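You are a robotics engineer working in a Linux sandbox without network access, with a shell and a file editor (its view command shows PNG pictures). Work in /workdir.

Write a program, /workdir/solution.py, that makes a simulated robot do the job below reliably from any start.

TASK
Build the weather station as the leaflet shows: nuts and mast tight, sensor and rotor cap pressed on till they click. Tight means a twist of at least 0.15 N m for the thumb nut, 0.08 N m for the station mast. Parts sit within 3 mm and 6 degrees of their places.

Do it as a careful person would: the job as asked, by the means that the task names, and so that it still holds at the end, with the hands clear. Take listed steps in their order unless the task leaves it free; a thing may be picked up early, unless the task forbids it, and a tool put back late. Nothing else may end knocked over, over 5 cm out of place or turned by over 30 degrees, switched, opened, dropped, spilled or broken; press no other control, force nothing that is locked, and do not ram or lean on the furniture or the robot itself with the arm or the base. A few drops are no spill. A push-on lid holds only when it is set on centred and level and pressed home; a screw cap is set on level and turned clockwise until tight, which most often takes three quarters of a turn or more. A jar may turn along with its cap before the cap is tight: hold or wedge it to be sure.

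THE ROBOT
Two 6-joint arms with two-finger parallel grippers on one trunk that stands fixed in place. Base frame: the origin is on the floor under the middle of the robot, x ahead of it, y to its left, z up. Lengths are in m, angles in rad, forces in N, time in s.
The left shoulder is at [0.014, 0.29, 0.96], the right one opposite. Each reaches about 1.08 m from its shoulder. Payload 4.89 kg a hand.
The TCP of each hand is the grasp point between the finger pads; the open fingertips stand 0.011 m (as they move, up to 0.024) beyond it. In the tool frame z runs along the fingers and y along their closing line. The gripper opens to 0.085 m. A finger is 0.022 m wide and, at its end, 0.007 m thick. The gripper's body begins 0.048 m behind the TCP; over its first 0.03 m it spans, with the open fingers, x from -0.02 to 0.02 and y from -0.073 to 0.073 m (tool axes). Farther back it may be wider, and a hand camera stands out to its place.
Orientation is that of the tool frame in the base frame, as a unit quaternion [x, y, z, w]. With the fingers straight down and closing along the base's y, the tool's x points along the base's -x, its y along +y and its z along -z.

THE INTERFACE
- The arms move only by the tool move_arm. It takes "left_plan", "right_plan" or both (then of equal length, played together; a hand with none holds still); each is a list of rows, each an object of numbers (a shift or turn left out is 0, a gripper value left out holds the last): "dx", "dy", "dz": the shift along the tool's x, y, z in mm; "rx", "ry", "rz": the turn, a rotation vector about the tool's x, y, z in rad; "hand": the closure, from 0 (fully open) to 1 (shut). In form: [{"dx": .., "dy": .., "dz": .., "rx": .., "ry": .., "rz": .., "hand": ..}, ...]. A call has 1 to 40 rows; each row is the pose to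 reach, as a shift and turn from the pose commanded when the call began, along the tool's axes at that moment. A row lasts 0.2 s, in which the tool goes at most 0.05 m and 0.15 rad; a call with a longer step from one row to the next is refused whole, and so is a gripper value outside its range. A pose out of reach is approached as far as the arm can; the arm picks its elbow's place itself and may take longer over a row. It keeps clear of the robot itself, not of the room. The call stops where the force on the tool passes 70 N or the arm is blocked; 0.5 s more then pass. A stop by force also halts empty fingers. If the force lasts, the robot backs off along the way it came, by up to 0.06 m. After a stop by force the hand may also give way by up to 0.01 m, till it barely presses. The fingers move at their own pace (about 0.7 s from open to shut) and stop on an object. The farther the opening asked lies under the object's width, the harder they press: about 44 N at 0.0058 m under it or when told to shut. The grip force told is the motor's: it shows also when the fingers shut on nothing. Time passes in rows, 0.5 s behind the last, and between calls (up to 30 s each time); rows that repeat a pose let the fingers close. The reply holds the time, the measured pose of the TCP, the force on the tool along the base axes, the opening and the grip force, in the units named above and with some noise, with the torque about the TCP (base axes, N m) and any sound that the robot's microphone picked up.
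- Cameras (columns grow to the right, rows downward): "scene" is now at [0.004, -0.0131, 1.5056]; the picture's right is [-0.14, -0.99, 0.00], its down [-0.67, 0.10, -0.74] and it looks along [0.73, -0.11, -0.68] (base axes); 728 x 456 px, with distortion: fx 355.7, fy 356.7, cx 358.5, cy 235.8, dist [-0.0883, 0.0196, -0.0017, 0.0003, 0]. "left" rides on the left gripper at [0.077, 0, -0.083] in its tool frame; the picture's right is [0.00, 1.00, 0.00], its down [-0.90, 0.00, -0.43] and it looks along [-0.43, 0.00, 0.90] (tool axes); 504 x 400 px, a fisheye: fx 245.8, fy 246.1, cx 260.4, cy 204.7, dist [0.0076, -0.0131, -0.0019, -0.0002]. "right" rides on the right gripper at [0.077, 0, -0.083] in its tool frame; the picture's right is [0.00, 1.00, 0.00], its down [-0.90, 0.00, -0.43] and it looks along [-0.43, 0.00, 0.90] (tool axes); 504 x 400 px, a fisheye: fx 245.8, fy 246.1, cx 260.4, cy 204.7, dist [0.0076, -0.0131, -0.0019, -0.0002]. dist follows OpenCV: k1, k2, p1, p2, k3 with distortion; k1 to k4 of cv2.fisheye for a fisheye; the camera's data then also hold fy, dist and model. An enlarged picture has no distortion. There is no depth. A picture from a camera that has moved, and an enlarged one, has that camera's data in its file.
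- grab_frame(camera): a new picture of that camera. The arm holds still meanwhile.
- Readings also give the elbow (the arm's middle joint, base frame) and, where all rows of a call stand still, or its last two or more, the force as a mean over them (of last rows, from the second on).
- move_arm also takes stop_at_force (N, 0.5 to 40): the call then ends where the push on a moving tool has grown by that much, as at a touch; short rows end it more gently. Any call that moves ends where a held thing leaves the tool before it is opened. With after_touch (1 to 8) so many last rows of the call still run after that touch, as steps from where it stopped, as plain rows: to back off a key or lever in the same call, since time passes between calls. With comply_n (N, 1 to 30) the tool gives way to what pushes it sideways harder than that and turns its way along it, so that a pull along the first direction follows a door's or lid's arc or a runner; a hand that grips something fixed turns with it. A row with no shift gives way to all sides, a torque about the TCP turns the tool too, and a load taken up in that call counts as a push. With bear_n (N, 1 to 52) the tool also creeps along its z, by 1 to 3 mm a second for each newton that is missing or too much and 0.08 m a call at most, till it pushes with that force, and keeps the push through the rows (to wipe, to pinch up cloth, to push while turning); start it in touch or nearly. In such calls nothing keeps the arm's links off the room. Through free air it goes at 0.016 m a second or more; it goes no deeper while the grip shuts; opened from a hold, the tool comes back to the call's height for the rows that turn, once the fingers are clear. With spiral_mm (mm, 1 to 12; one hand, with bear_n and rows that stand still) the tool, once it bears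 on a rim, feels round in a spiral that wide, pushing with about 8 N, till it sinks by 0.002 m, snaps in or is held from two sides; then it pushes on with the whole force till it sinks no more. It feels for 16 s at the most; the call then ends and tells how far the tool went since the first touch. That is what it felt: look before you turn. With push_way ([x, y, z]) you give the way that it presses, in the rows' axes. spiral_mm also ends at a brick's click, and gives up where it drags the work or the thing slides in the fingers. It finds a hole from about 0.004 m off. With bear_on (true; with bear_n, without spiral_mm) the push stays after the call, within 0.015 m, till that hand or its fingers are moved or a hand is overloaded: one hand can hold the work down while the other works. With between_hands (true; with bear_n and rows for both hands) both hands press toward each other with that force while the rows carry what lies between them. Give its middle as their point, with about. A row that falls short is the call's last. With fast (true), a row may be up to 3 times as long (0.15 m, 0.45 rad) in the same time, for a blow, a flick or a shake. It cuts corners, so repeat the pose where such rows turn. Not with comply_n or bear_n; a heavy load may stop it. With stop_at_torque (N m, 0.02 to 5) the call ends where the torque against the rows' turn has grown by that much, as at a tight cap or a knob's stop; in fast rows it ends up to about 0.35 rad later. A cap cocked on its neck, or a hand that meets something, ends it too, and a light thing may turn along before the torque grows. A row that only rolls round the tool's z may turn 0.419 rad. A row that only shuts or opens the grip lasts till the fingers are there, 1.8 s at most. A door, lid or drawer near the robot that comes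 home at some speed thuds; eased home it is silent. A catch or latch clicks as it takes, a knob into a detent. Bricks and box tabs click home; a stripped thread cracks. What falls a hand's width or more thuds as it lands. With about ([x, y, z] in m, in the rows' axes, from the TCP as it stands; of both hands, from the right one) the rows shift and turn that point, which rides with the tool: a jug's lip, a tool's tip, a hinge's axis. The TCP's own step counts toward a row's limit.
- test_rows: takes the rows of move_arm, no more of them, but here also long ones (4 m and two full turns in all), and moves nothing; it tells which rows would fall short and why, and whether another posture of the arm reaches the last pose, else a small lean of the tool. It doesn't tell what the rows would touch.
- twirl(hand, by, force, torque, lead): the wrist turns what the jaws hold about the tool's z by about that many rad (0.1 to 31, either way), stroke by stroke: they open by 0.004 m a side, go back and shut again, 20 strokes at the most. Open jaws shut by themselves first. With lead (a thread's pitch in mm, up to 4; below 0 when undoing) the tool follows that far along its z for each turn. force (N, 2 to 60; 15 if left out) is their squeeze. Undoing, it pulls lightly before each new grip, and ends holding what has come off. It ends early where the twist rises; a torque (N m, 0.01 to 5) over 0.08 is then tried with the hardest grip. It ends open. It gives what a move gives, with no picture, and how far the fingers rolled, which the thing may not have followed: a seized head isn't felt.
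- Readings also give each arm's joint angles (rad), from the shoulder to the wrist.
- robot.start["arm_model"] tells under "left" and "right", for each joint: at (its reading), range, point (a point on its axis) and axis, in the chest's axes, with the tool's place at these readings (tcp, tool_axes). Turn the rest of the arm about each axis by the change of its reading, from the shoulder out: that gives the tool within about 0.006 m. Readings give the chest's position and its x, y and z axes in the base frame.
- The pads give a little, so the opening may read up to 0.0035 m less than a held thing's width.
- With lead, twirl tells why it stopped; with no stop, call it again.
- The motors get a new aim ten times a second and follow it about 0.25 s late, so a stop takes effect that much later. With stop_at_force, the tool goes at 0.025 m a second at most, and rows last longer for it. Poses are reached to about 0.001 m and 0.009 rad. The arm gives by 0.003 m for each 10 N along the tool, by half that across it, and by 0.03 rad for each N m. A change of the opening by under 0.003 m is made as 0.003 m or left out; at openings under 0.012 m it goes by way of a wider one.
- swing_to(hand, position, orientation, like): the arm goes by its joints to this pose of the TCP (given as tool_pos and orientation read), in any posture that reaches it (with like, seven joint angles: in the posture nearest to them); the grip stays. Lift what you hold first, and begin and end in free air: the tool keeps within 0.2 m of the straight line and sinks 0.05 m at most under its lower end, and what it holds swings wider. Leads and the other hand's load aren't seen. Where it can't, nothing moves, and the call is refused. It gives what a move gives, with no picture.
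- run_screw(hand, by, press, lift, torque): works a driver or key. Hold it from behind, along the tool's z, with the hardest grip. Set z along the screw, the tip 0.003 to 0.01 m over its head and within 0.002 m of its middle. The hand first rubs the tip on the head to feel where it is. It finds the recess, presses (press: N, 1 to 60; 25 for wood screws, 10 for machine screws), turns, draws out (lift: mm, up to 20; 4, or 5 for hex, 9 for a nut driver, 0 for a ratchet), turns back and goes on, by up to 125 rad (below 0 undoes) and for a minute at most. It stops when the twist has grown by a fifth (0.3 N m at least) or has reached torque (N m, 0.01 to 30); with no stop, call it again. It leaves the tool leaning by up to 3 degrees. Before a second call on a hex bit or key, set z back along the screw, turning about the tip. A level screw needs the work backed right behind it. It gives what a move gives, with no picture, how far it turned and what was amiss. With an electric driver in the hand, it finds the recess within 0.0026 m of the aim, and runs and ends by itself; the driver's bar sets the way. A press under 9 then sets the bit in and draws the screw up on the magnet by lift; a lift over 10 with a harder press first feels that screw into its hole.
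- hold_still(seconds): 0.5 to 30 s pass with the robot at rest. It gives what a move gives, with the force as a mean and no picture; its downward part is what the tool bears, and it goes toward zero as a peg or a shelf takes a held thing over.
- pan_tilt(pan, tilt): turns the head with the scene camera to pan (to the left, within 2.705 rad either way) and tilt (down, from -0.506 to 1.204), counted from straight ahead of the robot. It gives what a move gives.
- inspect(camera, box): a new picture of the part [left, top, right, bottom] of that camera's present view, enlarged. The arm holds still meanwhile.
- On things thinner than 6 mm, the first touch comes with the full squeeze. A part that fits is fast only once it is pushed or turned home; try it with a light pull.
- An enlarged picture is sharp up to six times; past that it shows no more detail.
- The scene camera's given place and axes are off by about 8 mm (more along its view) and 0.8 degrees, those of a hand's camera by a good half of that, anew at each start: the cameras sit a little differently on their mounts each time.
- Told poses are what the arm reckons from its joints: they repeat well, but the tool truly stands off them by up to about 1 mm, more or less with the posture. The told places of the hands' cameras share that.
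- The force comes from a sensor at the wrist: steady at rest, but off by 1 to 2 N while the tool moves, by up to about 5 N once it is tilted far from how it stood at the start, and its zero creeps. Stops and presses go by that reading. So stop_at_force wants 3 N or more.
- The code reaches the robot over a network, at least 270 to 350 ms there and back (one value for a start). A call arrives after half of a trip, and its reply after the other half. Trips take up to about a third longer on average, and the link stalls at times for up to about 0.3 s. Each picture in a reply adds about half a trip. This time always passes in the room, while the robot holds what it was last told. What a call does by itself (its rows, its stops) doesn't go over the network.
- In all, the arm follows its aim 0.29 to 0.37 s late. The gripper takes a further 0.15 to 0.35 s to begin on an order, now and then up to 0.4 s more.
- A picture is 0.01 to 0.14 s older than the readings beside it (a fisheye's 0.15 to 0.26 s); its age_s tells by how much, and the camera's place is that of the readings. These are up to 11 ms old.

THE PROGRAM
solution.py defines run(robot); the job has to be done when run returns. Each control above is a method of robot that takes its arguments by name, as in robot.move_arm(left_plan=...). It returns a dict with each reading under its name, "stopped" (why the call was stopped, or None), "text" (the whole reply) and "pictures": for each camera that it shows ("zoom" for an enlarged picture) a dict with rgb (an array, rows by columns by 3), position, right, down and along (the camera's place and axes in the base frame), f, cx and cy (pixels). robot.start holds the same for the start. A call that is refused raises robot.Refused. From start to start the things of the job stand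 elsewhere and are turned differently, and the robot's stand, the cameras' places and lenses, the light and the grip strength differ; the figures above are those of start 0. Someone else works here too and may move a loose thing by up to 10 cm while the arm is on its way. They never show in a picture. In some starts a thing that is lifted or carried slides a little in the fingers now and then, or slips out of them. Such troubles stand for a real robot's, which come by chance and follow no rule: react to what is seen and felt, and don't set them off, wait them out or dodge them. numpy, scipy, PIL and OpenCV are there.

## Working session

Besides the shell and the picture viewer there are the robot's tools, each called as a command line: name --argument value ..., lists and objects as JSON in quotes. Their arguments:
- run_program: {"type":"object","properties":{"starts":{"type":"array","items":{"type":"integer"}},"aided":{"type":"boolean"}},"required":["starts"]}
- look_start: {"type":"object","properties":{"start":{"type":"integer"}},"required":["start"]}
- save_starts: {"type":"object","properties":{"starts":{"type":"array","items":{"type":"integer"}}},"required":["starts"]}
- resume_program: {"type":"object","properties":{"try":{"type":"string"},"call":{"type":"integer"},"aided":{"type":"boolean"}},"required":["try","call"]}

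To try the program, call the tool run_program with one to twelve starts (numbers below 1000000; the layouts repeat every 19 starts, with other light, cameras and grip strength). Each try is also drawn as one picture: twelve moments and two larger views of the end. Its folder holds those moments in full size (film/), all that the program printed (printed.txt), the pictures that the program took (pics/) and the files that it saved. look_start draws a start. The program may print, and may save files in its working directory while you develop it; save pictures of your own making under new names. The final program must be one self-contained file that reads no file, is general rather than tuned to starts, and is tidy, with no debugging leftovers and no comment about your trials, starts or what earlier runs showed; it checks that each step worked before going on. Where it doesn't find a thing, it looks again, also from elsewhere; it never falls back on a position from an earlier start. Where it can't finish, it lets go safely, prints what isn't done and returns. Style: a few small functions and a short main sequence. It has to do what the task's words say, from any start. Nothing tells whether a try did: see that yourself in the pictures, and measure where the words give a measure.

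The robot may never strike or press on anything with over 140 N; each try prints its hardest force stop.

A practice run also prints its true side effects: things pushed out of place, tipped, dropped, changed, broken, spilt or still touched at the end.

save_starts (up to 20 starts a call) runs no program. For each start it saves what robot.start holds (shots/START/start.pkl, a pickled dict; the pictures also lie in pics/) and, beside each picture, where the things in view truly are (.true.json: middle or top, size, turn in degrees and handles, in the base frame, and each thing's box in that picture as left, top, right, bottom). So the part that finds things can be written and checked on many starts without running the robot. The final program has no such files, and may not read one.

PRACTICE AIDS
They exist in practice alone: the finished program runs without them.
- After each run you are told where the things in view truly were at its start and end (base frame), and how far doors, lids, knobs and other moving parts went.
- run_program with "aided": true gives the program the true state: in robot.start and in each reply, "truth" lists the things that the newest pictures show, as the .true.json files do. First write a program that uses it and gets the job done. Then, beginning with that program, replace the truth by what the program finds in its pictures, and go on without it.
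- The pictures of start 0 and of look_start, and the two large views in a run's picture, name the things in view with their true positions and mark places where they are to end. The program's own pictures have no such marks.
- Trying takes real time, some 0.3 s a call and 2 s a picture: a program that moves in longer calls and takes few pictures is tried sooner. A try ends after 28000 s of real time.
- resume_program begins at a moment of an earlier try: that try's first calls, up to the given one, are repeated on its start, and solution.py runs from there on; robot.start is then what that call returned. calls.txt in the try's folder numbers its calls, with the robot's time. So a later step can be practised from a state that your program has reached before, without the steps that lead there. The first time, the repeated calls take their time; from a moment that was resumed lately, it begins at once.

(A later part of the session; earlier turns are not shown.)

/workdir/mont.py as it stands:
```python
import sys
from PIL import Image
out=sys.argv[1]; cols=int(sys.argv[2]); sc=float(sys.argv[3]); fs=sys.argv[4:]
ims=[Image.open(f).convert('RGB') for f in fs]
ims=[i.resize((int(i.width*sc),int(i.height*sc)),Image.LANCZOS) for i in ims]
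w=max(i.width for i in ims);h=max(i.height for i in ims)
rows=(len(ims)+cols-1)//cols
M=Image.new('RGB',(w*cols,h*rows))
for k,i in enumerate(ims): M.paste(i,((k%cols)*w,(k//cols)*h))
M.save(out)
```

run_program --starts '[304,305,306,308,310,312,314,316,318,320]'

```text
start 304: the program ran to its end; ended at 2000 s after 643 calls; force stops 0; side effects: none; picture: runs/037_start304/film.png
truly, at the start (base frame, m): station foot middle [0.877, -0.193, 0.802], turned 4.0 degrees; shield louvre middle [0.716, -0.094, 0.747], turned -63.0 degrees; shield louvre middle [0.786, 0.075, 0.747], turned -165.0 degrees; shield roof middle [0.906, -0.068, 0.753], turned 163.0 degrees; shield spacer middle [0.654, 0.22, 0.748], turned -5.0 degrees; shield spacer middle [0.674, 0.137, 0.748], turned -108.0 degrees; shield spacer middle [0.695, 0.072, 0.748], turned 75.0 degrees; shield spacer middle [0.96, 0.329, 0.748], turned -37.0 degrees; shield spacer middle [0.801, -0.103, 0.748], turned 88.0 degrees; shield spacer middle [0.913, 0.021, 0.748], turned -134.0 degrees; wind vane middle [0.988, -0.43, 0.754], turned 120.0 degrees; spindle collar middle [0.638, -0.512, 0.749], turned 122.0 degrees; rotor hub middle [0.785, -0.629, 0.748], turned 140.0 degrees; wind cup middle [0.657, -0.436, 0.748], turned 53.0 degrees; wind cup middle [0.757, -0.432, 0.756], turned 144.0 degrees; wind cup middle [0.651, -0.268, 0.747], turned 112.0 degrees
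truly, at the end (base frame, m): station foot middle [0.701, -0.09, 0.802], turned 72.0 degrees; shield louvre middle [0.701, -0.09, 0.821], turned 72.0 degrees; shield louvre middle [0.701, -0.091, 0.802], turned -108.0 degrees; shield roof middle [0.701, -0.091, 0.846], turned -108.0 degrees; shield spacer middle [0.689, -0.125, 0.836], turned -28.0 degrees; shield spacer middle [0.689, -0.126, 0.817], turned -123.0 degrees; shield spacer middle [0.712, -0.054, 0.798], turned 71.0 degrees; shield spacer middle [0.712, -0.054, 0.836], turned -60.0 degrees; shield spacer middle [0.689, -0.126, 0.798], turned 96.0 degrees; shield spacer middle [0.712, -0.054, 0.817], turned -125.0 degrees; wind vane middle [0.697, -0.104, 0.913], turned 72.0 degrees; spindle collar middle [0.701, -0.09, 0.926], turned 129.0 degrees; rotor hub middle [0.701, -0.09, 0.943], turned -170.0 degrees; wind cup middle [0.725, -0.124, 0.954], turned -50.0 degrees; wind cup middle [0.66, -0.094, 0.954], turned -170.0 degrees; wind cup middle [0.719, -0.053, 0.954], turned 70.0 degrees
The weather station is built.

start 305: the program ran to its end; ended at 2046 s after 669 calls; force stops 0; side effects: none; picture: runs/037_start305/film.png
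truly, at the start (base frame, m): station foot middle [0.691, -0.13, 0.802], turned -97.0 degrees; shield louvre middle [0.716, 0.037, 0.747], turned -5.0 degrees; shield louvre middle [0.683, 0.349, 0.747], turned 71.0 degrees; shield roof middle [0.861, -0.032, 0.753], turned 142.0 degrees; shield spacer middle [0.675, 0.125, 0.748], turned -15.0 degrees; shield spacer middle [1.031, 0.082, 0.748], turned 156.0 degrees; shield spacer middle [0.828, 0.148, 0.756], turned -165.0 degrees; shield spacer middle [0.967, 0.215, 0.748], turned 81.0 degrees; shield spacer middle [0.839, 0.064, 0.748], turned 53.0 degrees; shield spacer middle [0.838, 0.358, 0.748], turned -146.0 degrees; wind vane middle [1.005, -0.061, 0.754], turned -112.0 degrees; spindle collar middle [0.917, -0.286, 0.749], turned 62.0 degrees; rotor hub middle [0.825, -0.231, 0.748], turned 141.0 degrees; wind cup middle [0.671, -0.266, 0.747], turned -112.0 degrees; wind cup middle [0.738, -0.617, 0.747], turned 75.0 degrees; wind cup middle [0.665, -0.516, 0.75], turned -113.0 degrees
truly, at the end (base frame, m): station foot middle [0.691, -0.13, 0.802], turned -97.0 degrees; shield louvre middle [0.691, -0.129, 0.802], turned -96.0 degrees; shield louvre middle [0.691, -0.129, 0.821], turned 83.0 degrees; shield roof middle [0.691, -0.13, 0.846], turned -97.0 degrees; shield spacer middle [0.686, -0.166, 0.798], turned -29.0 degrees; shield spacer middle [0.687, -0.167, 0.817], turned 152.0 degrees; shield spacer middle [0.695, -0.092, 0.817], turned -163.0 degrees; shield spacer middle [0.695, -0.092, 0.836], turned 77.0 degrees; shield spacer middle [0.695, -0.092, 0.798], turned 67.0 degrees; wind vane middle [0.693, -0.117, 0.913], turned -97.0 degrees; spindle collar middle [0.692, -0.13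, 0.926], turned 66.0 degrees; rotor hub middle [0.692, -0.13, 0.943], turned 22.0 degrees; wind cup middle [0.682, -0.171, 0.954], turned -98.0 degrees; wind cup middle [0.661, -0.102, 0.954], turned 142.0 degrees; wind cup middle [0.731, -0.119, 0.954], turned 22.0 degrees; air sensor middle [0.691, -0.13, 0.807], turned 173.0 degrees
Trying again: the collar slipped.
Trying again: the hub slipped.
Trying again: the hub sits badly in the fingers.
The weather station is built.

start 306: the program ran to its end; ended at 2051 s after 680 calls; force stops 0; side effects: none; picture: runs/037_start306/film.png
truly, at the start (base frame, m): station foot middle [0.709, -0.157, 0.802], turned -166.0 degrees; shield louvre middle [0.736, 0.007, 0.747], turned 72.0 degrees; shield louvre middle [0.953, 0.123, 0.747], turned 101.0 degrees; shield roof middle [0.888, -0.029, 0.753], turned 176.0 degrees; shield spacer middle [0.879, 0.13, 0.747], turned -119.0 degrees; shield spacer middle [0.63, -0.025, 0.748], turned 109.0 degrees; shield spacer middle [0.899, 0.285, 0.748], turned -120.0 degrees; shield spacer middle [0.775, 0.099, 0.748], turned -34.0 degrees; shield spacer middle [0.666, 0.152, 0.748], turned -96.0 degrees; shield spacer middle [0.75, 0.302, 0.748], turned -69.0 degrees; wind vane middle [0.937, -0.253, 0.754], turned 110.0 degrees; spindle collar middle [0.637, -0.459, 0.749], turned 0.0 degrees; rotor hub middle [1.037, -0.241, 0.748], turned -29.0 degrees; wind cup middle [0.71, -0.271, 0.748], turned 58.0 degrees; wind cup middle [0.79, -0.581, 0.747], turned -164.0 degrees; wind cup middle [0.914, -0.555, 0.747], turned -118.0 degrees
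truly, at the end (base frame, m): station foot middle [0.715, -0.091, 0.802], turned -166.0 degrees; shield louvre middle [0.715, -0.09, 0.821], turned -166.0 degrees; shield louvre middle [0.714, -0.091, 0.802], turned -166.0 degrees; shield roof middle [0.715, -0.091, 0.846], turned -166.0 degrees; shield spacer middle [0.678, -0.099, 0.817], turned 80.0 degrees; shield spacer middle [0.751, -0.082, 0.798], turned 113.0 degrees; shield spacer middle [0.678, -0.1, 0.836], turned -135.0 degrees; shield spacer middle [0.677, -0.1, 0.798], turned -60.0 degrees; shield spacer middle [0.751, -0.081, 0.817], turned -103.0 degrees; shield spacer middle [0.752, -0.082, 0.836], turned -82.0 degrees; wind vane middle [0.728, -0.087, 0.913], turned -166.0 degrees; spindle collar middle [0.715, -0.091, 0.926], turned 0.0 degrees; rotor hub middle [0.714, -0.091, 0.943], turned -45.0 degrees; wind cup middle [0.673, -0.097, 0.954], turned -165.0 degrees; wind cup middle [0.741, -0.123, 0.954], turned -45.0 degrees; wind cup middle [0.729, -0.052, 0.954], turned 75.0 degrees
Trying again: the cup was not between the fingers.
The weather station is built.

start 308: the program ran to its end; ended at 1891 s after 620 calls; force stops 0; side effects: none; picture: runs/037_start308/film.png
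truly, at the start (base frame, m): station foot middle [0.961, -0.161, 0.802], turned 131.0 degrees; shield louvre middle [0.748, -0.016, 0.747], turned -75.0 degrees; shield louvre middle [0.868, 0.054, 0.747], turned -70.0 degrees; shield roof middle [0.985, 0.161, 0.753], turned -100.0 degrees; shield spacer middle [0.963, 0.347, 0.748], turned 68.0 degrees; shield spacer middle [0.697, 0.237, 0.748], turned -50.0 degrees; shield spacer middle [0.822, -0.149, 0.748], turned 93.0 degrees; shield spacer middle [0.76, 0.16, 0.756], turned -5.0 degrees; shield spacer middle [0.682, 0.076, 0.748], turned 74.0 degrees; shield spacer middle [0.973, 0.04, 0.748], turned -39.0 degrees; wind vane middle [0.737, -0.353, 0.756], turned -178.0 degrees; spindle collar middle [0.734, -0.262, 0.749], turned -63.0 degrees; rotor hub middle [0.777, -0.62, 0.748], turned -62.0 degrees; wind cup middle [0.723, -0.496, 0.748], turned -62.0 degrees; wind cup middle [0.962, -0.429, 0.747], turned -153.0 degrees; wind cup middle [0.923, -0.476, 0.753], turned -177.0 degrees
truly, at the end (base frame, m): station foot middle [0.73, -0.074, 0.802], turned -94.0 degrees; shield louvre middle [0.731, -0.075, 0.802], turned -94.0 degrees; shield louvre middle [0.73, -0.075, 0.821], turned -93.0 degrees; shield roof middle [0.73, -0.073, 0.846], turned -93.0 degrees; shield spacer middle [0.728, -0.112, 0.836], turned 68.0 degrees; shield spacer middle [0.732, -0.037, 0.836], turned -57.0 degrees; shield spacer middle [0.733, -0.036, 0.798], turned 87.0 degrees; shield spacer middle [0.733, -0.037, 0.817], turned 0.0 degrees; shield spacer middle [0.727, -0.113, 0.798], turned 65.0 degrees; shield spacer middle [0.728, -0.112, 0.817], turned -58.0 degrees; wind vane middle [0.731, -0.059, 0.913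], turned -93.0 degrees; spindle collar middle [0.73, -0.074, 0.926], turned -77.0 degrees; rotor hub middle [0.73, -0.073, 0.943], turned 25.0 degrees; wind cup middle [0.722, -0.114, 0.954], turned -95.0 degrees; wind cup middle [0.77, -0.06, 0.954], turned 25.0 degrees; wind cup middle [0.699, -0.046, 0.954], turned 145.0 degrees
The weather station is built.

start 310: the program ran to its end; ended at 1944 s after 636 calls; force stops 0; side effects: none; picture: runs/037_start310/film.png
truly, at the start (base frame, m): station foot middle [0.821, -0.129, 0.802], turned -88.0 degrees; shield louvre middle [0.706, 0.019, 0.747], turned -99.0 degrees; shield louvre middle [0.79, 0.035, 0.747], turned -90.0 degrees; shield roof middle [0.897, 0.064, 0.753], turned 179.0 degrees; shield spacer middle [0.669, 0.184, 0.748], turned -42.0 degrees; shield spacer middle [0.997, 0.028, 0.748], turned -22.0 degrees; shield spacer middle [0.647, 0.142, 0.748], turned 66.0 degrees; shield spacer middle [0.637, -0.046, 0.748], turned -171.0 degrees; shield spacer middle [0.682, 0.314, 0.748], turned -91.0 degrees; shield spacer middle [0.961, -0.22, 0.748], turned 68.0 degrees; wind vane middle [0.669, -0.374, 0.754], turned -67.0 degrees; spindle collar middle [0.859, -0.371, 0.757], turned 32.0 degrees; rotor hub middle [0.679, -0.523, 0.748], turned -2.0 degrees; wind cup middle [0.66, -0.128, 0.748], turned -153.0 degrees; wind cup middle [0.794, -0.608, 0.748], turned 82.0 degrees; wind cup middle [0.694, -0.248, 0.747], turned -154.0 degrees
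truly, at the end (base frame, m): station foot middle [0.76, -0.03, 0.802], turned 115.0 degrees; shield louvre middle [0.76, -0.03, 0.802], turned -65.0 degrees; shield louvre middle [0.76, -0.031, 0.821], turned -65.0 degrees; shield roof middle [0.761, -0.031, 0.846], turned 114.0 degrees; shield spacer middle [0.776, -0.065, 0.817], turned -51.0 degrees; shield spacer middle [0.744, 0.004, 0.817], turned -33.0 degrees; shield spacer middle [0.744, 0.004, 0.798], turned 50.0 degrees; shield spacer middle [0.776, -0.066, 0.798], turned 177.0 degrees; shield spacer middle [0.745, 0.004, 0.836], turned -96.0 degrees; shield spacer middle [0.776, -0.065, 0.836], turned 61.0 degrees; wind vane middle [0.767, -0.044, 0.913], turned 114.0 degrees; spindle collar middle [0.761, -0.031, 0.926], turned 31.0 degrees; rotor hub middle [0.761, -0.031, 0.943], turned -5.0 degrees; wind cup middle [0.747, 0.008, 0.954], turned 115.0 degrees; wind cup middle [0.802, -0.038, 0.954], turned -5.0 degrees; wind cup middle [0.734, -0.063, 0.954], turned -125.0 degrees
Trying again: the louvre is no longer there.
The weather station is built.

start 312: the program ran to its end; ended at 2028 s after 666 calls; force stops 0; side effects: none; picture: runs/037_start312/film.png
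truly, at the start (base frame, m): station foot middle [0.84, -0.2, 0.802], turned -90.0 degrees; shield louvre middle [0.677, -0.022, 0.747], turned -103.0 degrees; shield louvre middle [0.688, -0.234, 0.747], turned -177.0 degrees; shield roof middle [0.802, -0.018, 0.753], turned 4.0 degrees; shield spacer middle [0.61, 0.017, 0.748], turned 163.0 degrees; shield spacer middle [0.687, 0.152, 0.748], turned -95.0 degrees; shield spacer middle [0.772, 0.107, 0.756], turned 39.0 degrees; shield spacer middle [0.686, 0.077, 0.748], turned -12.0 degrees; shield spacer middle [0.992, -0.119, 0.748], turned -156.0 degrees; shield spacer middle [0.744, -0.111, 0.748], turned -161.0 degrees; wind vane middle [0.995, -0.229, 0.754], turned -106.0 degrees; spindle collar middle [0.792, -0.51, 0.757], turned -1.0 degrees; rotor hub middle [0.887, -0.718, 0.748], turned -131.0 degrees; wind cup middle [0.66, -0.512, 0.748], turned 97.0 degrees; wind cup middle [0.714, -0.336, 0.748], turned -150.0 degrees; wind cup middle [0.954, -0.581, 0.747], turned -22.0 degrees
truly, at the end (base frame, m): station foot middle [0.76, -0.014, 0.802], turned -180.0 degrees; shield louvre middle [0.76, -0.014, 0.821], turned 0.0 degrees; shield louvre middle [0.759, -0.014, 0.802], turned -180.0 degrees; shield roof middle [0.76, -0.014, 0.846], turned 0.0 degrees; shield spacer middle [0.722, -0.014, 0.817], turned 167.0 degrees; shield spacer middle [0.797, -0.014, 0.836], turned -81.0 degrees; shield spacer middle [0.798, -0.014, 0.817], turned 52.0 degrees; shield spacer middle [0.722, -0.014, 0.798], turned -31.0 degrees; shield spacer middle [0.722, -0.014, 0.836], turned -157.0 degrees; shield spacer middle [0.798, -0.015, 0.798], turned -167.0 degrees; wind vane middle [0.774, -0.015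, 0.913], turned 180.0 degrees; spindle collar middle [0.76, -0.015, 0.926], turned 94.0 degrees; rotor hub middle [0.76, -0.015, 0.943], turned -60.0 degrees; wind cup middle [0.777, -0.053, 0.954], turned -60.0 degrees; wind cup middle [0.719, -0.011, 0.954], turned 180.0 degrees; wind cup middle [0.785, 0.019, 0.954], turned 60.0 degrees
Trying again: the cup was not between the fingers.
The weather station is built.

start 314: the program ran to its end; ended at 2105 s after 677 calls; force stops 0; side effects: none; picture: runs/037_start314/film.png
truly, at the start (base frame, m): station foot middle [0.812, -0.129, 0.802], turned 7.0 degrees; shield louvre middle [0.731, 0.028, 0.747], turned 109.0 degrees; shield louvre middle [0.854, 0.031, 0.747], turned 89.0 degrees; shield roof middle [0.986, 0.102, 0.753], turned -35.0 degrees; shield spacer middle [0.647, 0.174, 0.748], turned 20.0 degrees; shield spacer middle [0.706, 0.306, 0.748], turned -174.0 degrees; shield spacer middle [0.681, 0.131, 0.748], turned -57.0 degrees; shield spacer middle [0.713, 0.172, 0.756], turned 142.0 degrees; shield spacer middle [0.631, 0.137, 0.748], turned -49.0 degrees; shield spacer middle [0.781, -0.227, 0.748], turned 112.0 degrees; wind vane middle [0.974, -0.273, 0.754], turned 44.0 degrees; spindle collar middle [0.944, -0.51, 0.749], turned 109.0 degrees; rotor hub middle [0.735, -0.372, 0.756], turned 93.0 degrees; wind cup middle [0.691, -0.55, 0.747], turned -166.0 degrees; wind cup middle [0.635, -0.188, 0.748], turned -93.0 degrees; wind cup middle [0.688, -0.455, 0.747], turned 145.0 degrees
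truly, at the end (base frame, m): station foot middle [0.714, -0.044, 0.802], turned 7.0 degrees; shield louvre middle [0.714, -0.044, 0.821], turned -173.0 degrees; shield louvre middle [0.713, -0.044, 0.802], turned 7.0 degrees; shield roof middle [0.713, -0.044, 0.846], turned 7.0 degrees; shield spacer middle [0.677, -0.049, 0.836], turned 8.0 degrees; shield spacer middle [0.751, -0.04, 0.836], turned -170.0 degrees; shield spacer middle [0.676, -0.049, 0.798], turned -54.0 degrees; shield spacer middle [0.752, -0.04, 0.817], turned 127.0 degrees; shield spacer middle [0.676, -0.048, 0.817], turned -47.0 degrees; shield spacer middle [0.751, -0.04, 0.798], turned 119.0 degrees; wind vane middle [0.699, -0.046, 0.913], turned 7.0 degrees; spindle collar middle [0.714, -0.044, 0.926], turned 111.0 degrees; rotor hub middle [0.713, -0.044, 0.943], turned 126.0 degrees; wind cup middle [0.693, -0.08, 0.954], turned -114.0 degrees; wind cup middle [0.755, -0.044, 0.954], turned 6.0 degrees; wind cup middle [0.692, -0.009, 0.954], turned 126.0 degrees
The weather station is built.

start 316: the program ran to its end; ended at 1926 s after 639 calls; force stops 0; side effects: none; picture: runs/037_start316/film.png
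truly, at the start (base frame, m): station foot middle [0.857, -0.175, 0.802], turned 168.0 degrees; shield louvre middle [0.685, 0.04, 0.747], turned -88.0 degrees; shield louvre middle [0.782, 0.005, 0.747], turned -72.0 degrees; shield roof middle [0.873, 0.043, 0.753], turned -94.0 degrees; shield spacer middle [0.957, -0.004, 0.748], turned 84.0 degrees; shield spacer middle [0.916, 0.203, 0.748], turned 96.0 degrees; shield spacer middle [0.846, 0.134, 0.756], turned 92.0 degrees; shield spacer middle [0.938, 0.266, 0.748], turned -109.0 degrees; shield spacer middle [0.989, 0.217, 0.748], turned 118.0 degrees; shield spacer middle [0.72, -0.237, 0.748], turned -69.0 degrees; wind vane middle [0.663, -0.246, 0.754], turned -96.0 degrees; spindle collar middle [0.783, -0.613, 0.749], turned -143.0 degrees; rotor hub middle [0.904, -0.313, 0.756], turned -65.0 degrees; wind cup middle [0.65, -0.421, 0.747], turned 131.0 degrees; wind cup middle [0.687, -0.051, 0.748], turned 108.0 degrees; wind cup middle [0.776, -0.413, 0.756], turned 105.0 degrees
truly, at the end (base frame, m): station foot middle [0.699, -0.119, 0.802], turned -80.0 degrees; shield louvre middle [0.7, -0.12, 0.821], turned -80.0 degrees; shield louvre middle [0.699, -0.119, 0.802], turned -80.0 degrees; shield roof middle [0.699, -0.119, 0.846], turned -80.0 degrees; shield spacer middle [0.706, -0.157, 0.798], turned 69.0 degrees; shield spacer middle [0.706, -0.156, 0.817], turned 96.0 degrees; shield spacer middle [0.693, -0.082, 0.817], turned 109.0 degrees; shield spacer middle [0.706, -0.156, 0.836], turned -128.0 degrees; shield spacer middle [0.692, -0.082, 0.836], turned 91.0 degrees; shield spacer middle [0.693, -0.082, 0.798], turned -60.0 degrees; wind vane middle [0.696, -0.105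, 0.913], turned -79.0 degrees; spindle collar middle [0.698, -0.119, 0.926], turned -134.0 degrees; rotor hub middle [0.699, -0.119, 0.943], turned -79.0 degrees; wind cup middle [0.733, -0.095, 0.954], turned 41.0 degrees; wind cup middle [0.661, -0.102, 0.954], turned 161.0 degrees; wind cup middle [0.703, -0.16, 0.954], turned -79.0 degrees
The weather station is built.

start 318: the program ran to its end; ended at 1974 s after 633 calls; force stops 0; side effects: none; picture: runs/037_start318/film.png
truly, at the start (base frame, m): station foot middle [0.839, -0.07, 0.802], turned 83.0 degrees; shield louvre middle [0.673, 0.037, 0.747], turned -98.0 degrees; shield louvre middle [0.979, -0.072, 0.747], turned 95.0 degrees; shield roof middle [1.067, 0.1, 0.753], turned -70.0 degrees; shield spacer middle [0.811, 0.068, 0.748], turned -169.0 degrees; shield spacer middle [0.93, 0.065, 0.748], turned -53.0 degrees; shield spacer middle [0.744, 0.024, 0.748], turned 172.0 degrees; shield spacer middle [0.873, 0.073, 0.748], turned -22.0 degrees; shield spacer middle [0.831, 0.186, 0.756], turned 152.0 degrees; shield spacer middle [0.734, -0.061, 0.748], turned 48.0 degrees; wind vane middle [0.973, -0.229, 0.754], turned 115.0 degrees; spindle collar middle [0.733, -0.253, 0.749], turned 17.0 degrees; rotor hub middle [0.689, -0.187, 0.748], turned -128.0 degrees; wind cup middle [0.857, -0.291, 0.747], turned -164.0 degrees; wind cup middle [0.649, -0.375, 0.748], turned 82.0 degrees; wind cup middle [0.772, -0.215, 0.747], turned -91.0 degrees
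truly, at the end (base frame, m): station foot middle [0.716, 0.03, 0.802], turned 16.0 degrees; shield louvre middle [0.717, 0.03, 0.821], turned 16.0 degrees; shield louvre middle [0.716, 0.03, 0.802], turned -164.0 degrees; shield roof middle [0.715, 0.03, 0.846], turned 16.0 degrees; shield spacer middle [0.752, 0.04, 0.798], turned -173.0 degrees; shield spacer middle [0.68, 0.019, 0.836], turned -41.0 degrees; shield spacer middle [0.752, 0.04, 0.836], turned 169.0 degrees; shield spacer middle [0.68, 0.019, 0.817], turned -18.0 degrees; shield spacer middle [0.753, 0.04, 0.817], turned 127.0 degrees; shield spacer middle [0.679, 0.02, 0.798], turned 58.0 degrees; wind vane middle [0.702, 0.026, 0.913], turned 16.0 degrees; spindle collar middle [0.716, 0.03, 0.926], turned 20.0 degrees; rotor hub middle [0.715, 0.03, 0.943], turned -106.0 degrees; wind cup middle [0.689, 0.062, 0.954], turned 134.0 degrees; wind cup middle [0.7, -0.009, 0.954], turned -106.0 degrees; wind cup middle [0.756, 0.036, 0.954], turned 14.0 degrees
The weather station is built.

start 320: the program ran to its end; ended at 2005 s after 669 calls; force stops 0; side effects: none; picture: runs/037_start320/film.png
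truly, at the start (base frame, m): station foot middle [0.79, -0.235, 0.802], turned 13.0 degrees; shield louvre middle [0.737, -0.077, 0.747], turned -82.0 degrees; shield louvre middle [0.869, -0.087, 0.747], turned 150.0 degrees; shield roof middle [1.009, 0.029, 0.753], turned 93.0 degrees; shield spacer middle [0.94, 0.014, 0.747], turned -159.0 degrees; shield spacer middle [0.948, 0.211, 0.748], turned 86.0 degrees; shield spacer middle [0.837, 0.004, 0.747], turned 176.0 degrees; shield spacer middle [0.886, 0.053, 0.756], turned 151.0 degrees; shield spacer middle [0.841, 0.21, 0.748], turned 124.0 degrees; shield spacer middle [0.889, 0.103, 0.756], turned -92.0 degrees; wind vane middle [0.998, -0.35, 0.754], turned -111.0 degrees; spindle collar middle [0.763, -0.73, 0.749], turned -96.0 degrees; rotor hub middle [0.9, -0.374, 0.748], turned 122.0 degrees; wind cup middle [0.688, -0.526, 0.747], turned 108.0 degrees; wind cup middle [0.954, -0.694, 0.748], turned -119.0 degrees; wind cup middle [0.799, -0.373, 0.747], turned -56.0 degrees
truly, at the end (base frame, m): station foot middle [0.746, -0.09, 0.802], turned 103.0 degrees; shield louvre middle [0.746, -0.09, 0.821], turned 103.0 degrees; shield louvre middle [0.746, -0.09, 0.802], turned 102.0 degrees; shield roof middle [0.747, -0.09, 0.846], turned 103.0 degrees; shield spacer middle [0.754, -0.127, 0.817], turned 66.0 degrees; shield spacer middle [0.755, -0.127, 0.836], turned 75.0 degrees; shield spacer middle [0.754, -0.126, 0.798], turned 143.0 degrees; shield spacer middle [0.738, -0.053, 0.817], turned 117.0 degrees; shield spacer middle [0.737, -0.053, 0.798], turned -95.0 degrees; wind vane middle [0.749, -0.104, 0.913], turned 103.0 degrees; spindle collar middle [0.747, -0.09, 0.926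], turned -81.0 degrees; rotor hub middle [0.747, -0.09, 0.943], turned 100.0 degrees; wind cup middle [0.713, -0.114, 0.954], turned -140.0 degrees; wind cup middle [0.784, -0.108, 0.954], turned -20.0 degrees; wind cup middle [0.743, -0.049, 0.954], turned 100.0 degrees; air sensor middle [0.746, -0.09, 0.807], turned -169.0 degrees
The weather station is built.
```

```bash
cd /workdir && cmp solution.py old/final_037.py && echo same; ls runs/037_start304; ls runs/037_start304/film; for s in 304 305 306 308 310 312 314 316 318 320; do echo "== $s"; cat runs/037_start$s/printed.txt; ls runs/037_start$s/pics/*_zoom.png | sort -V | tail -n 1; done; F=$(for s in 304 305 306 308 310 312 314 316 318 320; do ls runs/037_start$s/pics/*_zoom.png | sort -V | tail -n 1; done); python mont.py tmp/a.png 4 0.7 $F; tail -n 12 runs/037_start304/calls.txt | cut -c1-220
```

```text
same
calls.txt
film
film.png
pics
printed.txt
solution.py
00_0s.png
01_58s.png
02_97s.png
03_182s.png
04_289s.png
05_403s.png
06_629s.png
07_822s.png
08_1094s.png
09_1382s.png
10_1634s.png
11_2000s.png
== 304
The weather station is built.
runs/037_start304/pics/704_zoom.png
== 305
Trying again: the collar slipped.
Trying again: the hub slipped.
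Trying again: the hub sits badly in the fingers.
The weather station is built.
runs/037_start305/pics/728_zoom.png
== 306
Trying again: the cup was not between the fingers.
The weather station is built.
runs/037_start306/pics/741_zoom.png
== 308
The weather station is built.
runs/037_start308/pics/679_zoom.png
== 310
Trying again: the louvre is no longer there.
The weather station is built.
runs/037_start310/pics/698_zoom.png
== 312
Trying again: the cup was not between the fingers.
The weather station is built.
runs/037_start312/pics/726_zoom.png
== 314
The weather station is built.
runs/037_start314/pics/738_zoom.png
== 316
The weather station is built.
runs/037_start316/pics/699_zoom.png
== 318
The weather station is built.
runs/037_start318/pics/692_zoom.png
== 320
The weather station is built.
runs/037_start320/pics/730_zoom.png
632 1959.6 s move_arm
633 1960.0 s inspect
634 1965.1 s move_arm
635 1970.8 s move_arm
636 1973.5 s move_arm
637 1980.3 s move_arm
638 1982.7 s move_arm
639 1988.1 s move_arm
640 1992.9 s move_arm
641 1993.2 s inspect
642 1995.4 s move_arm
643 2000.1 s move_arm
```

View /workdir/tmp/a.png

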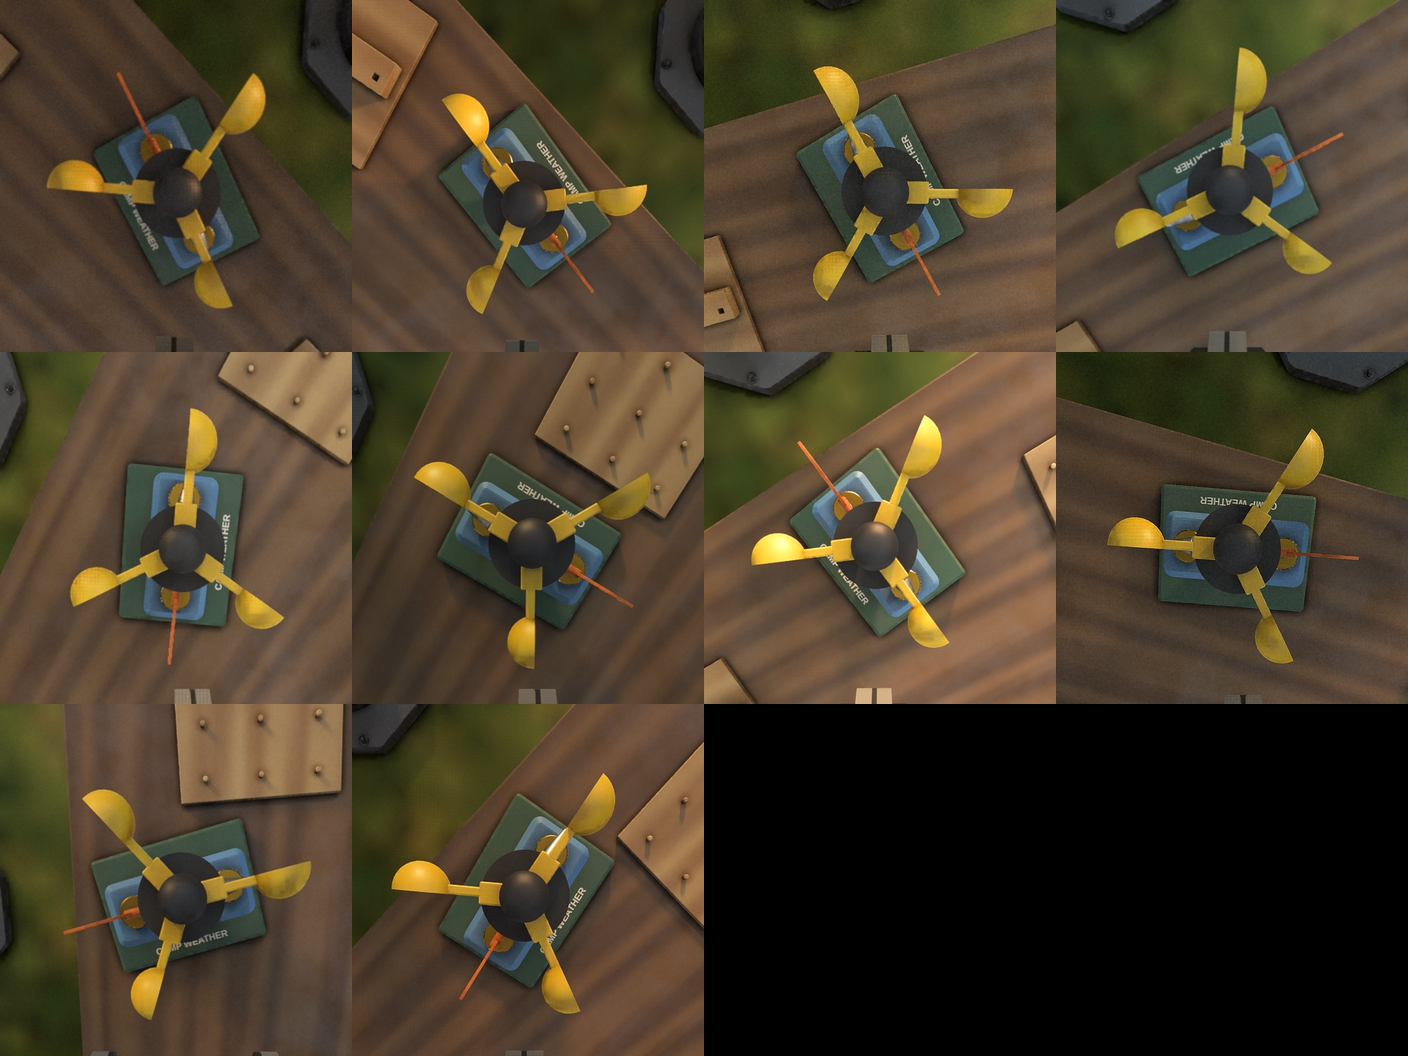

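View /workdir/runs/037_start305/film.png

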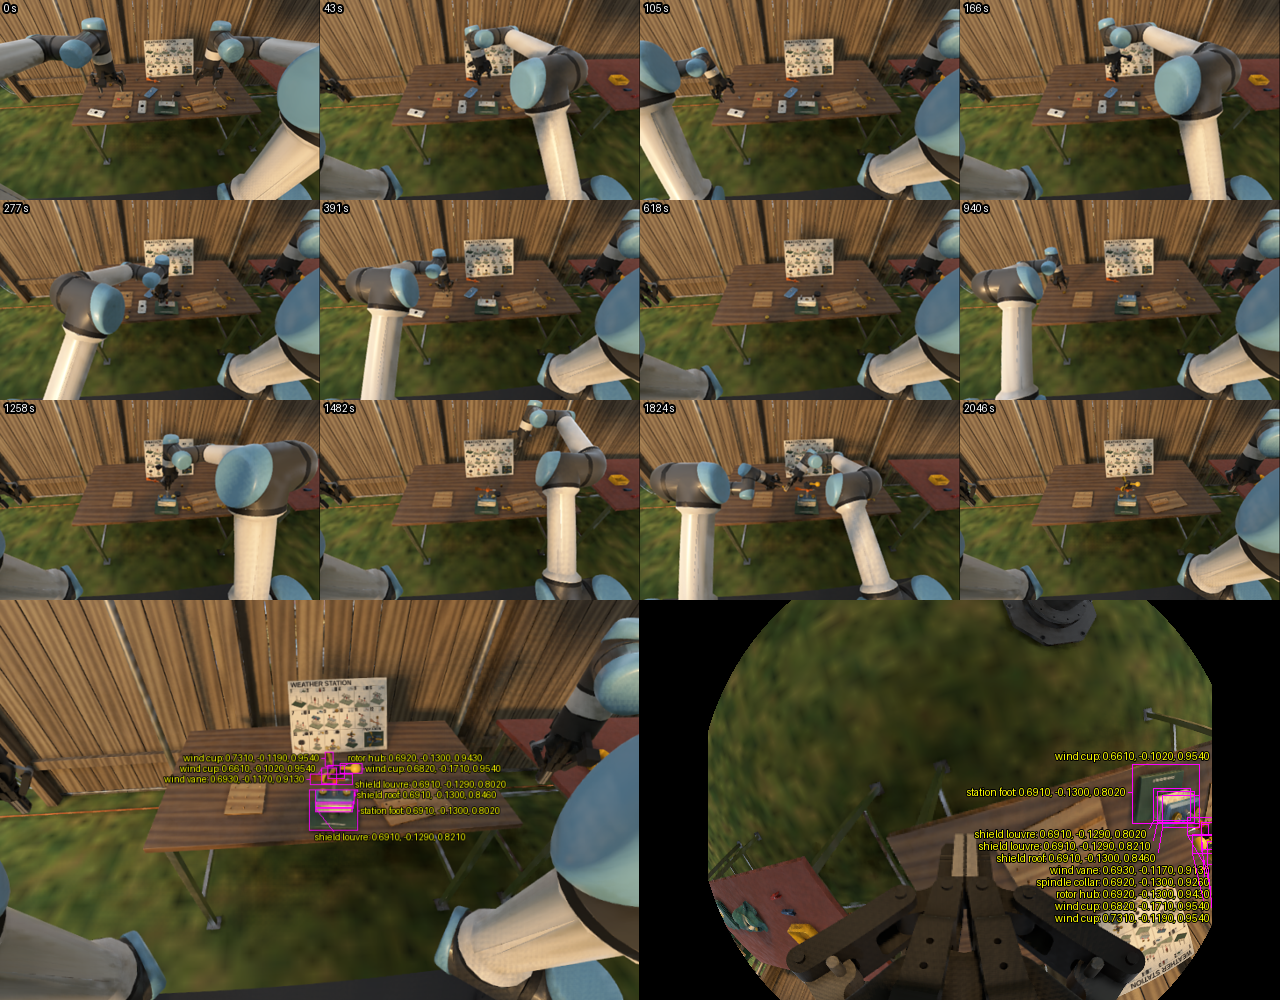

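```bash
cd /workdir && F=$(for s in 304 305 306 308 310 312 314 316 318 320; do ls runs/037_start$s/film/11_*.png; done); python mont.py tmp/b.png 3 0.7 $F; python - <<'E'
foot=[72,-97,-166,-94,115,-180,7,-80,16,103]
vane=[72,-97,-166,-93,114,180,7,-79,16,103]
hub=[-170,22,-45,25,-5,-60,126,-79,-106,100]
print([(v-f+180)%360-180 for v,f in zip(vane,foot)],[(h-f+60)%120-60 for h,f in zip(hub,foot)])
E
grep -nE "open\(|np\.load|pickle|imwrite|truth|\.save\(|start [0-9]|TODO|debug" solution.py; grep -n "print(" solution.py; grep -nE "^(import|from) " solution.py; for s in 304 320; do cmp solution.py runs/037_start$s/solution.py && echo tried-same; done
```

```text
[0, 0, 0, 1, -1, 0, 0, 1, 0, 0] [-2, -1, 1, -1, 0, 0, -1, 1, -2, -3]
1128:    def open(self, opening):
1135:            self.open(width + 10)
1589:    arm.open(min(arm.width + 8, WIDEST))
1672:    giver.open(giver.width + PLAY)
1708:            print(f'Trying again: {reason}.')
2037:        print('The weather station is built.')
2040:        print(f'Not finished: {reason}. Not yet put on: {left_over or "nothing"}.')
6:import collections
7:import contextlib
8:import functools
9:import itertools
11:import cv2
12:import numpy as np
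13:from numpy import pi
14:from numpy.linalg import inv, norm
15:from scipy.spatial import ConvexHull
16:from scipy.spatial.transform import Rotation
tried-same
tried-same
```

View /workdir/tmp/b.png

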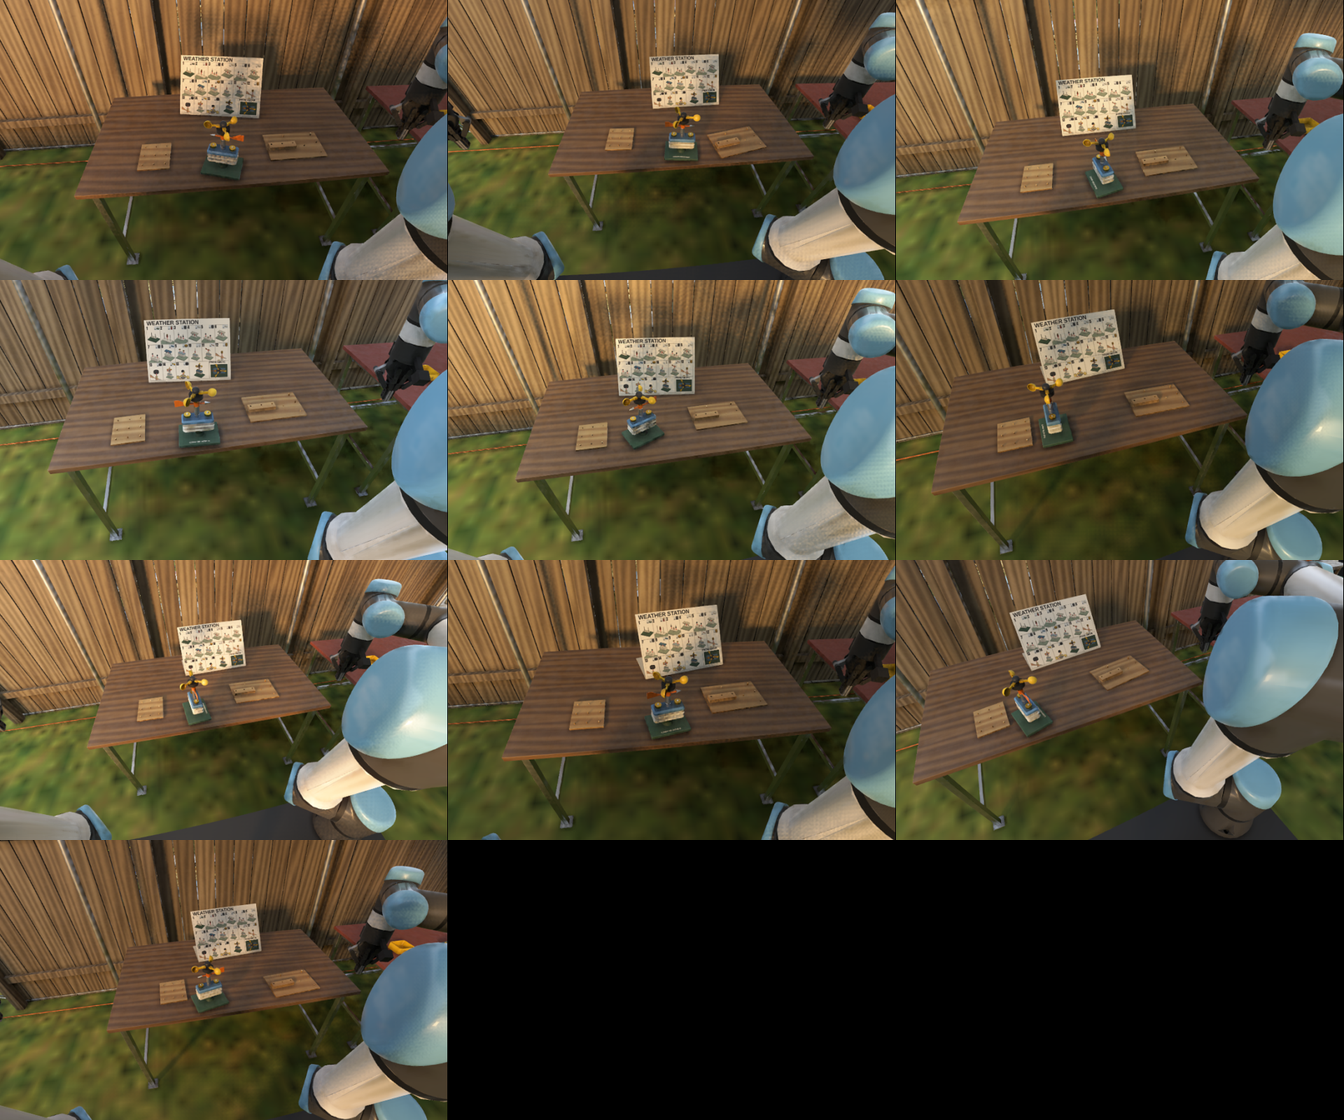

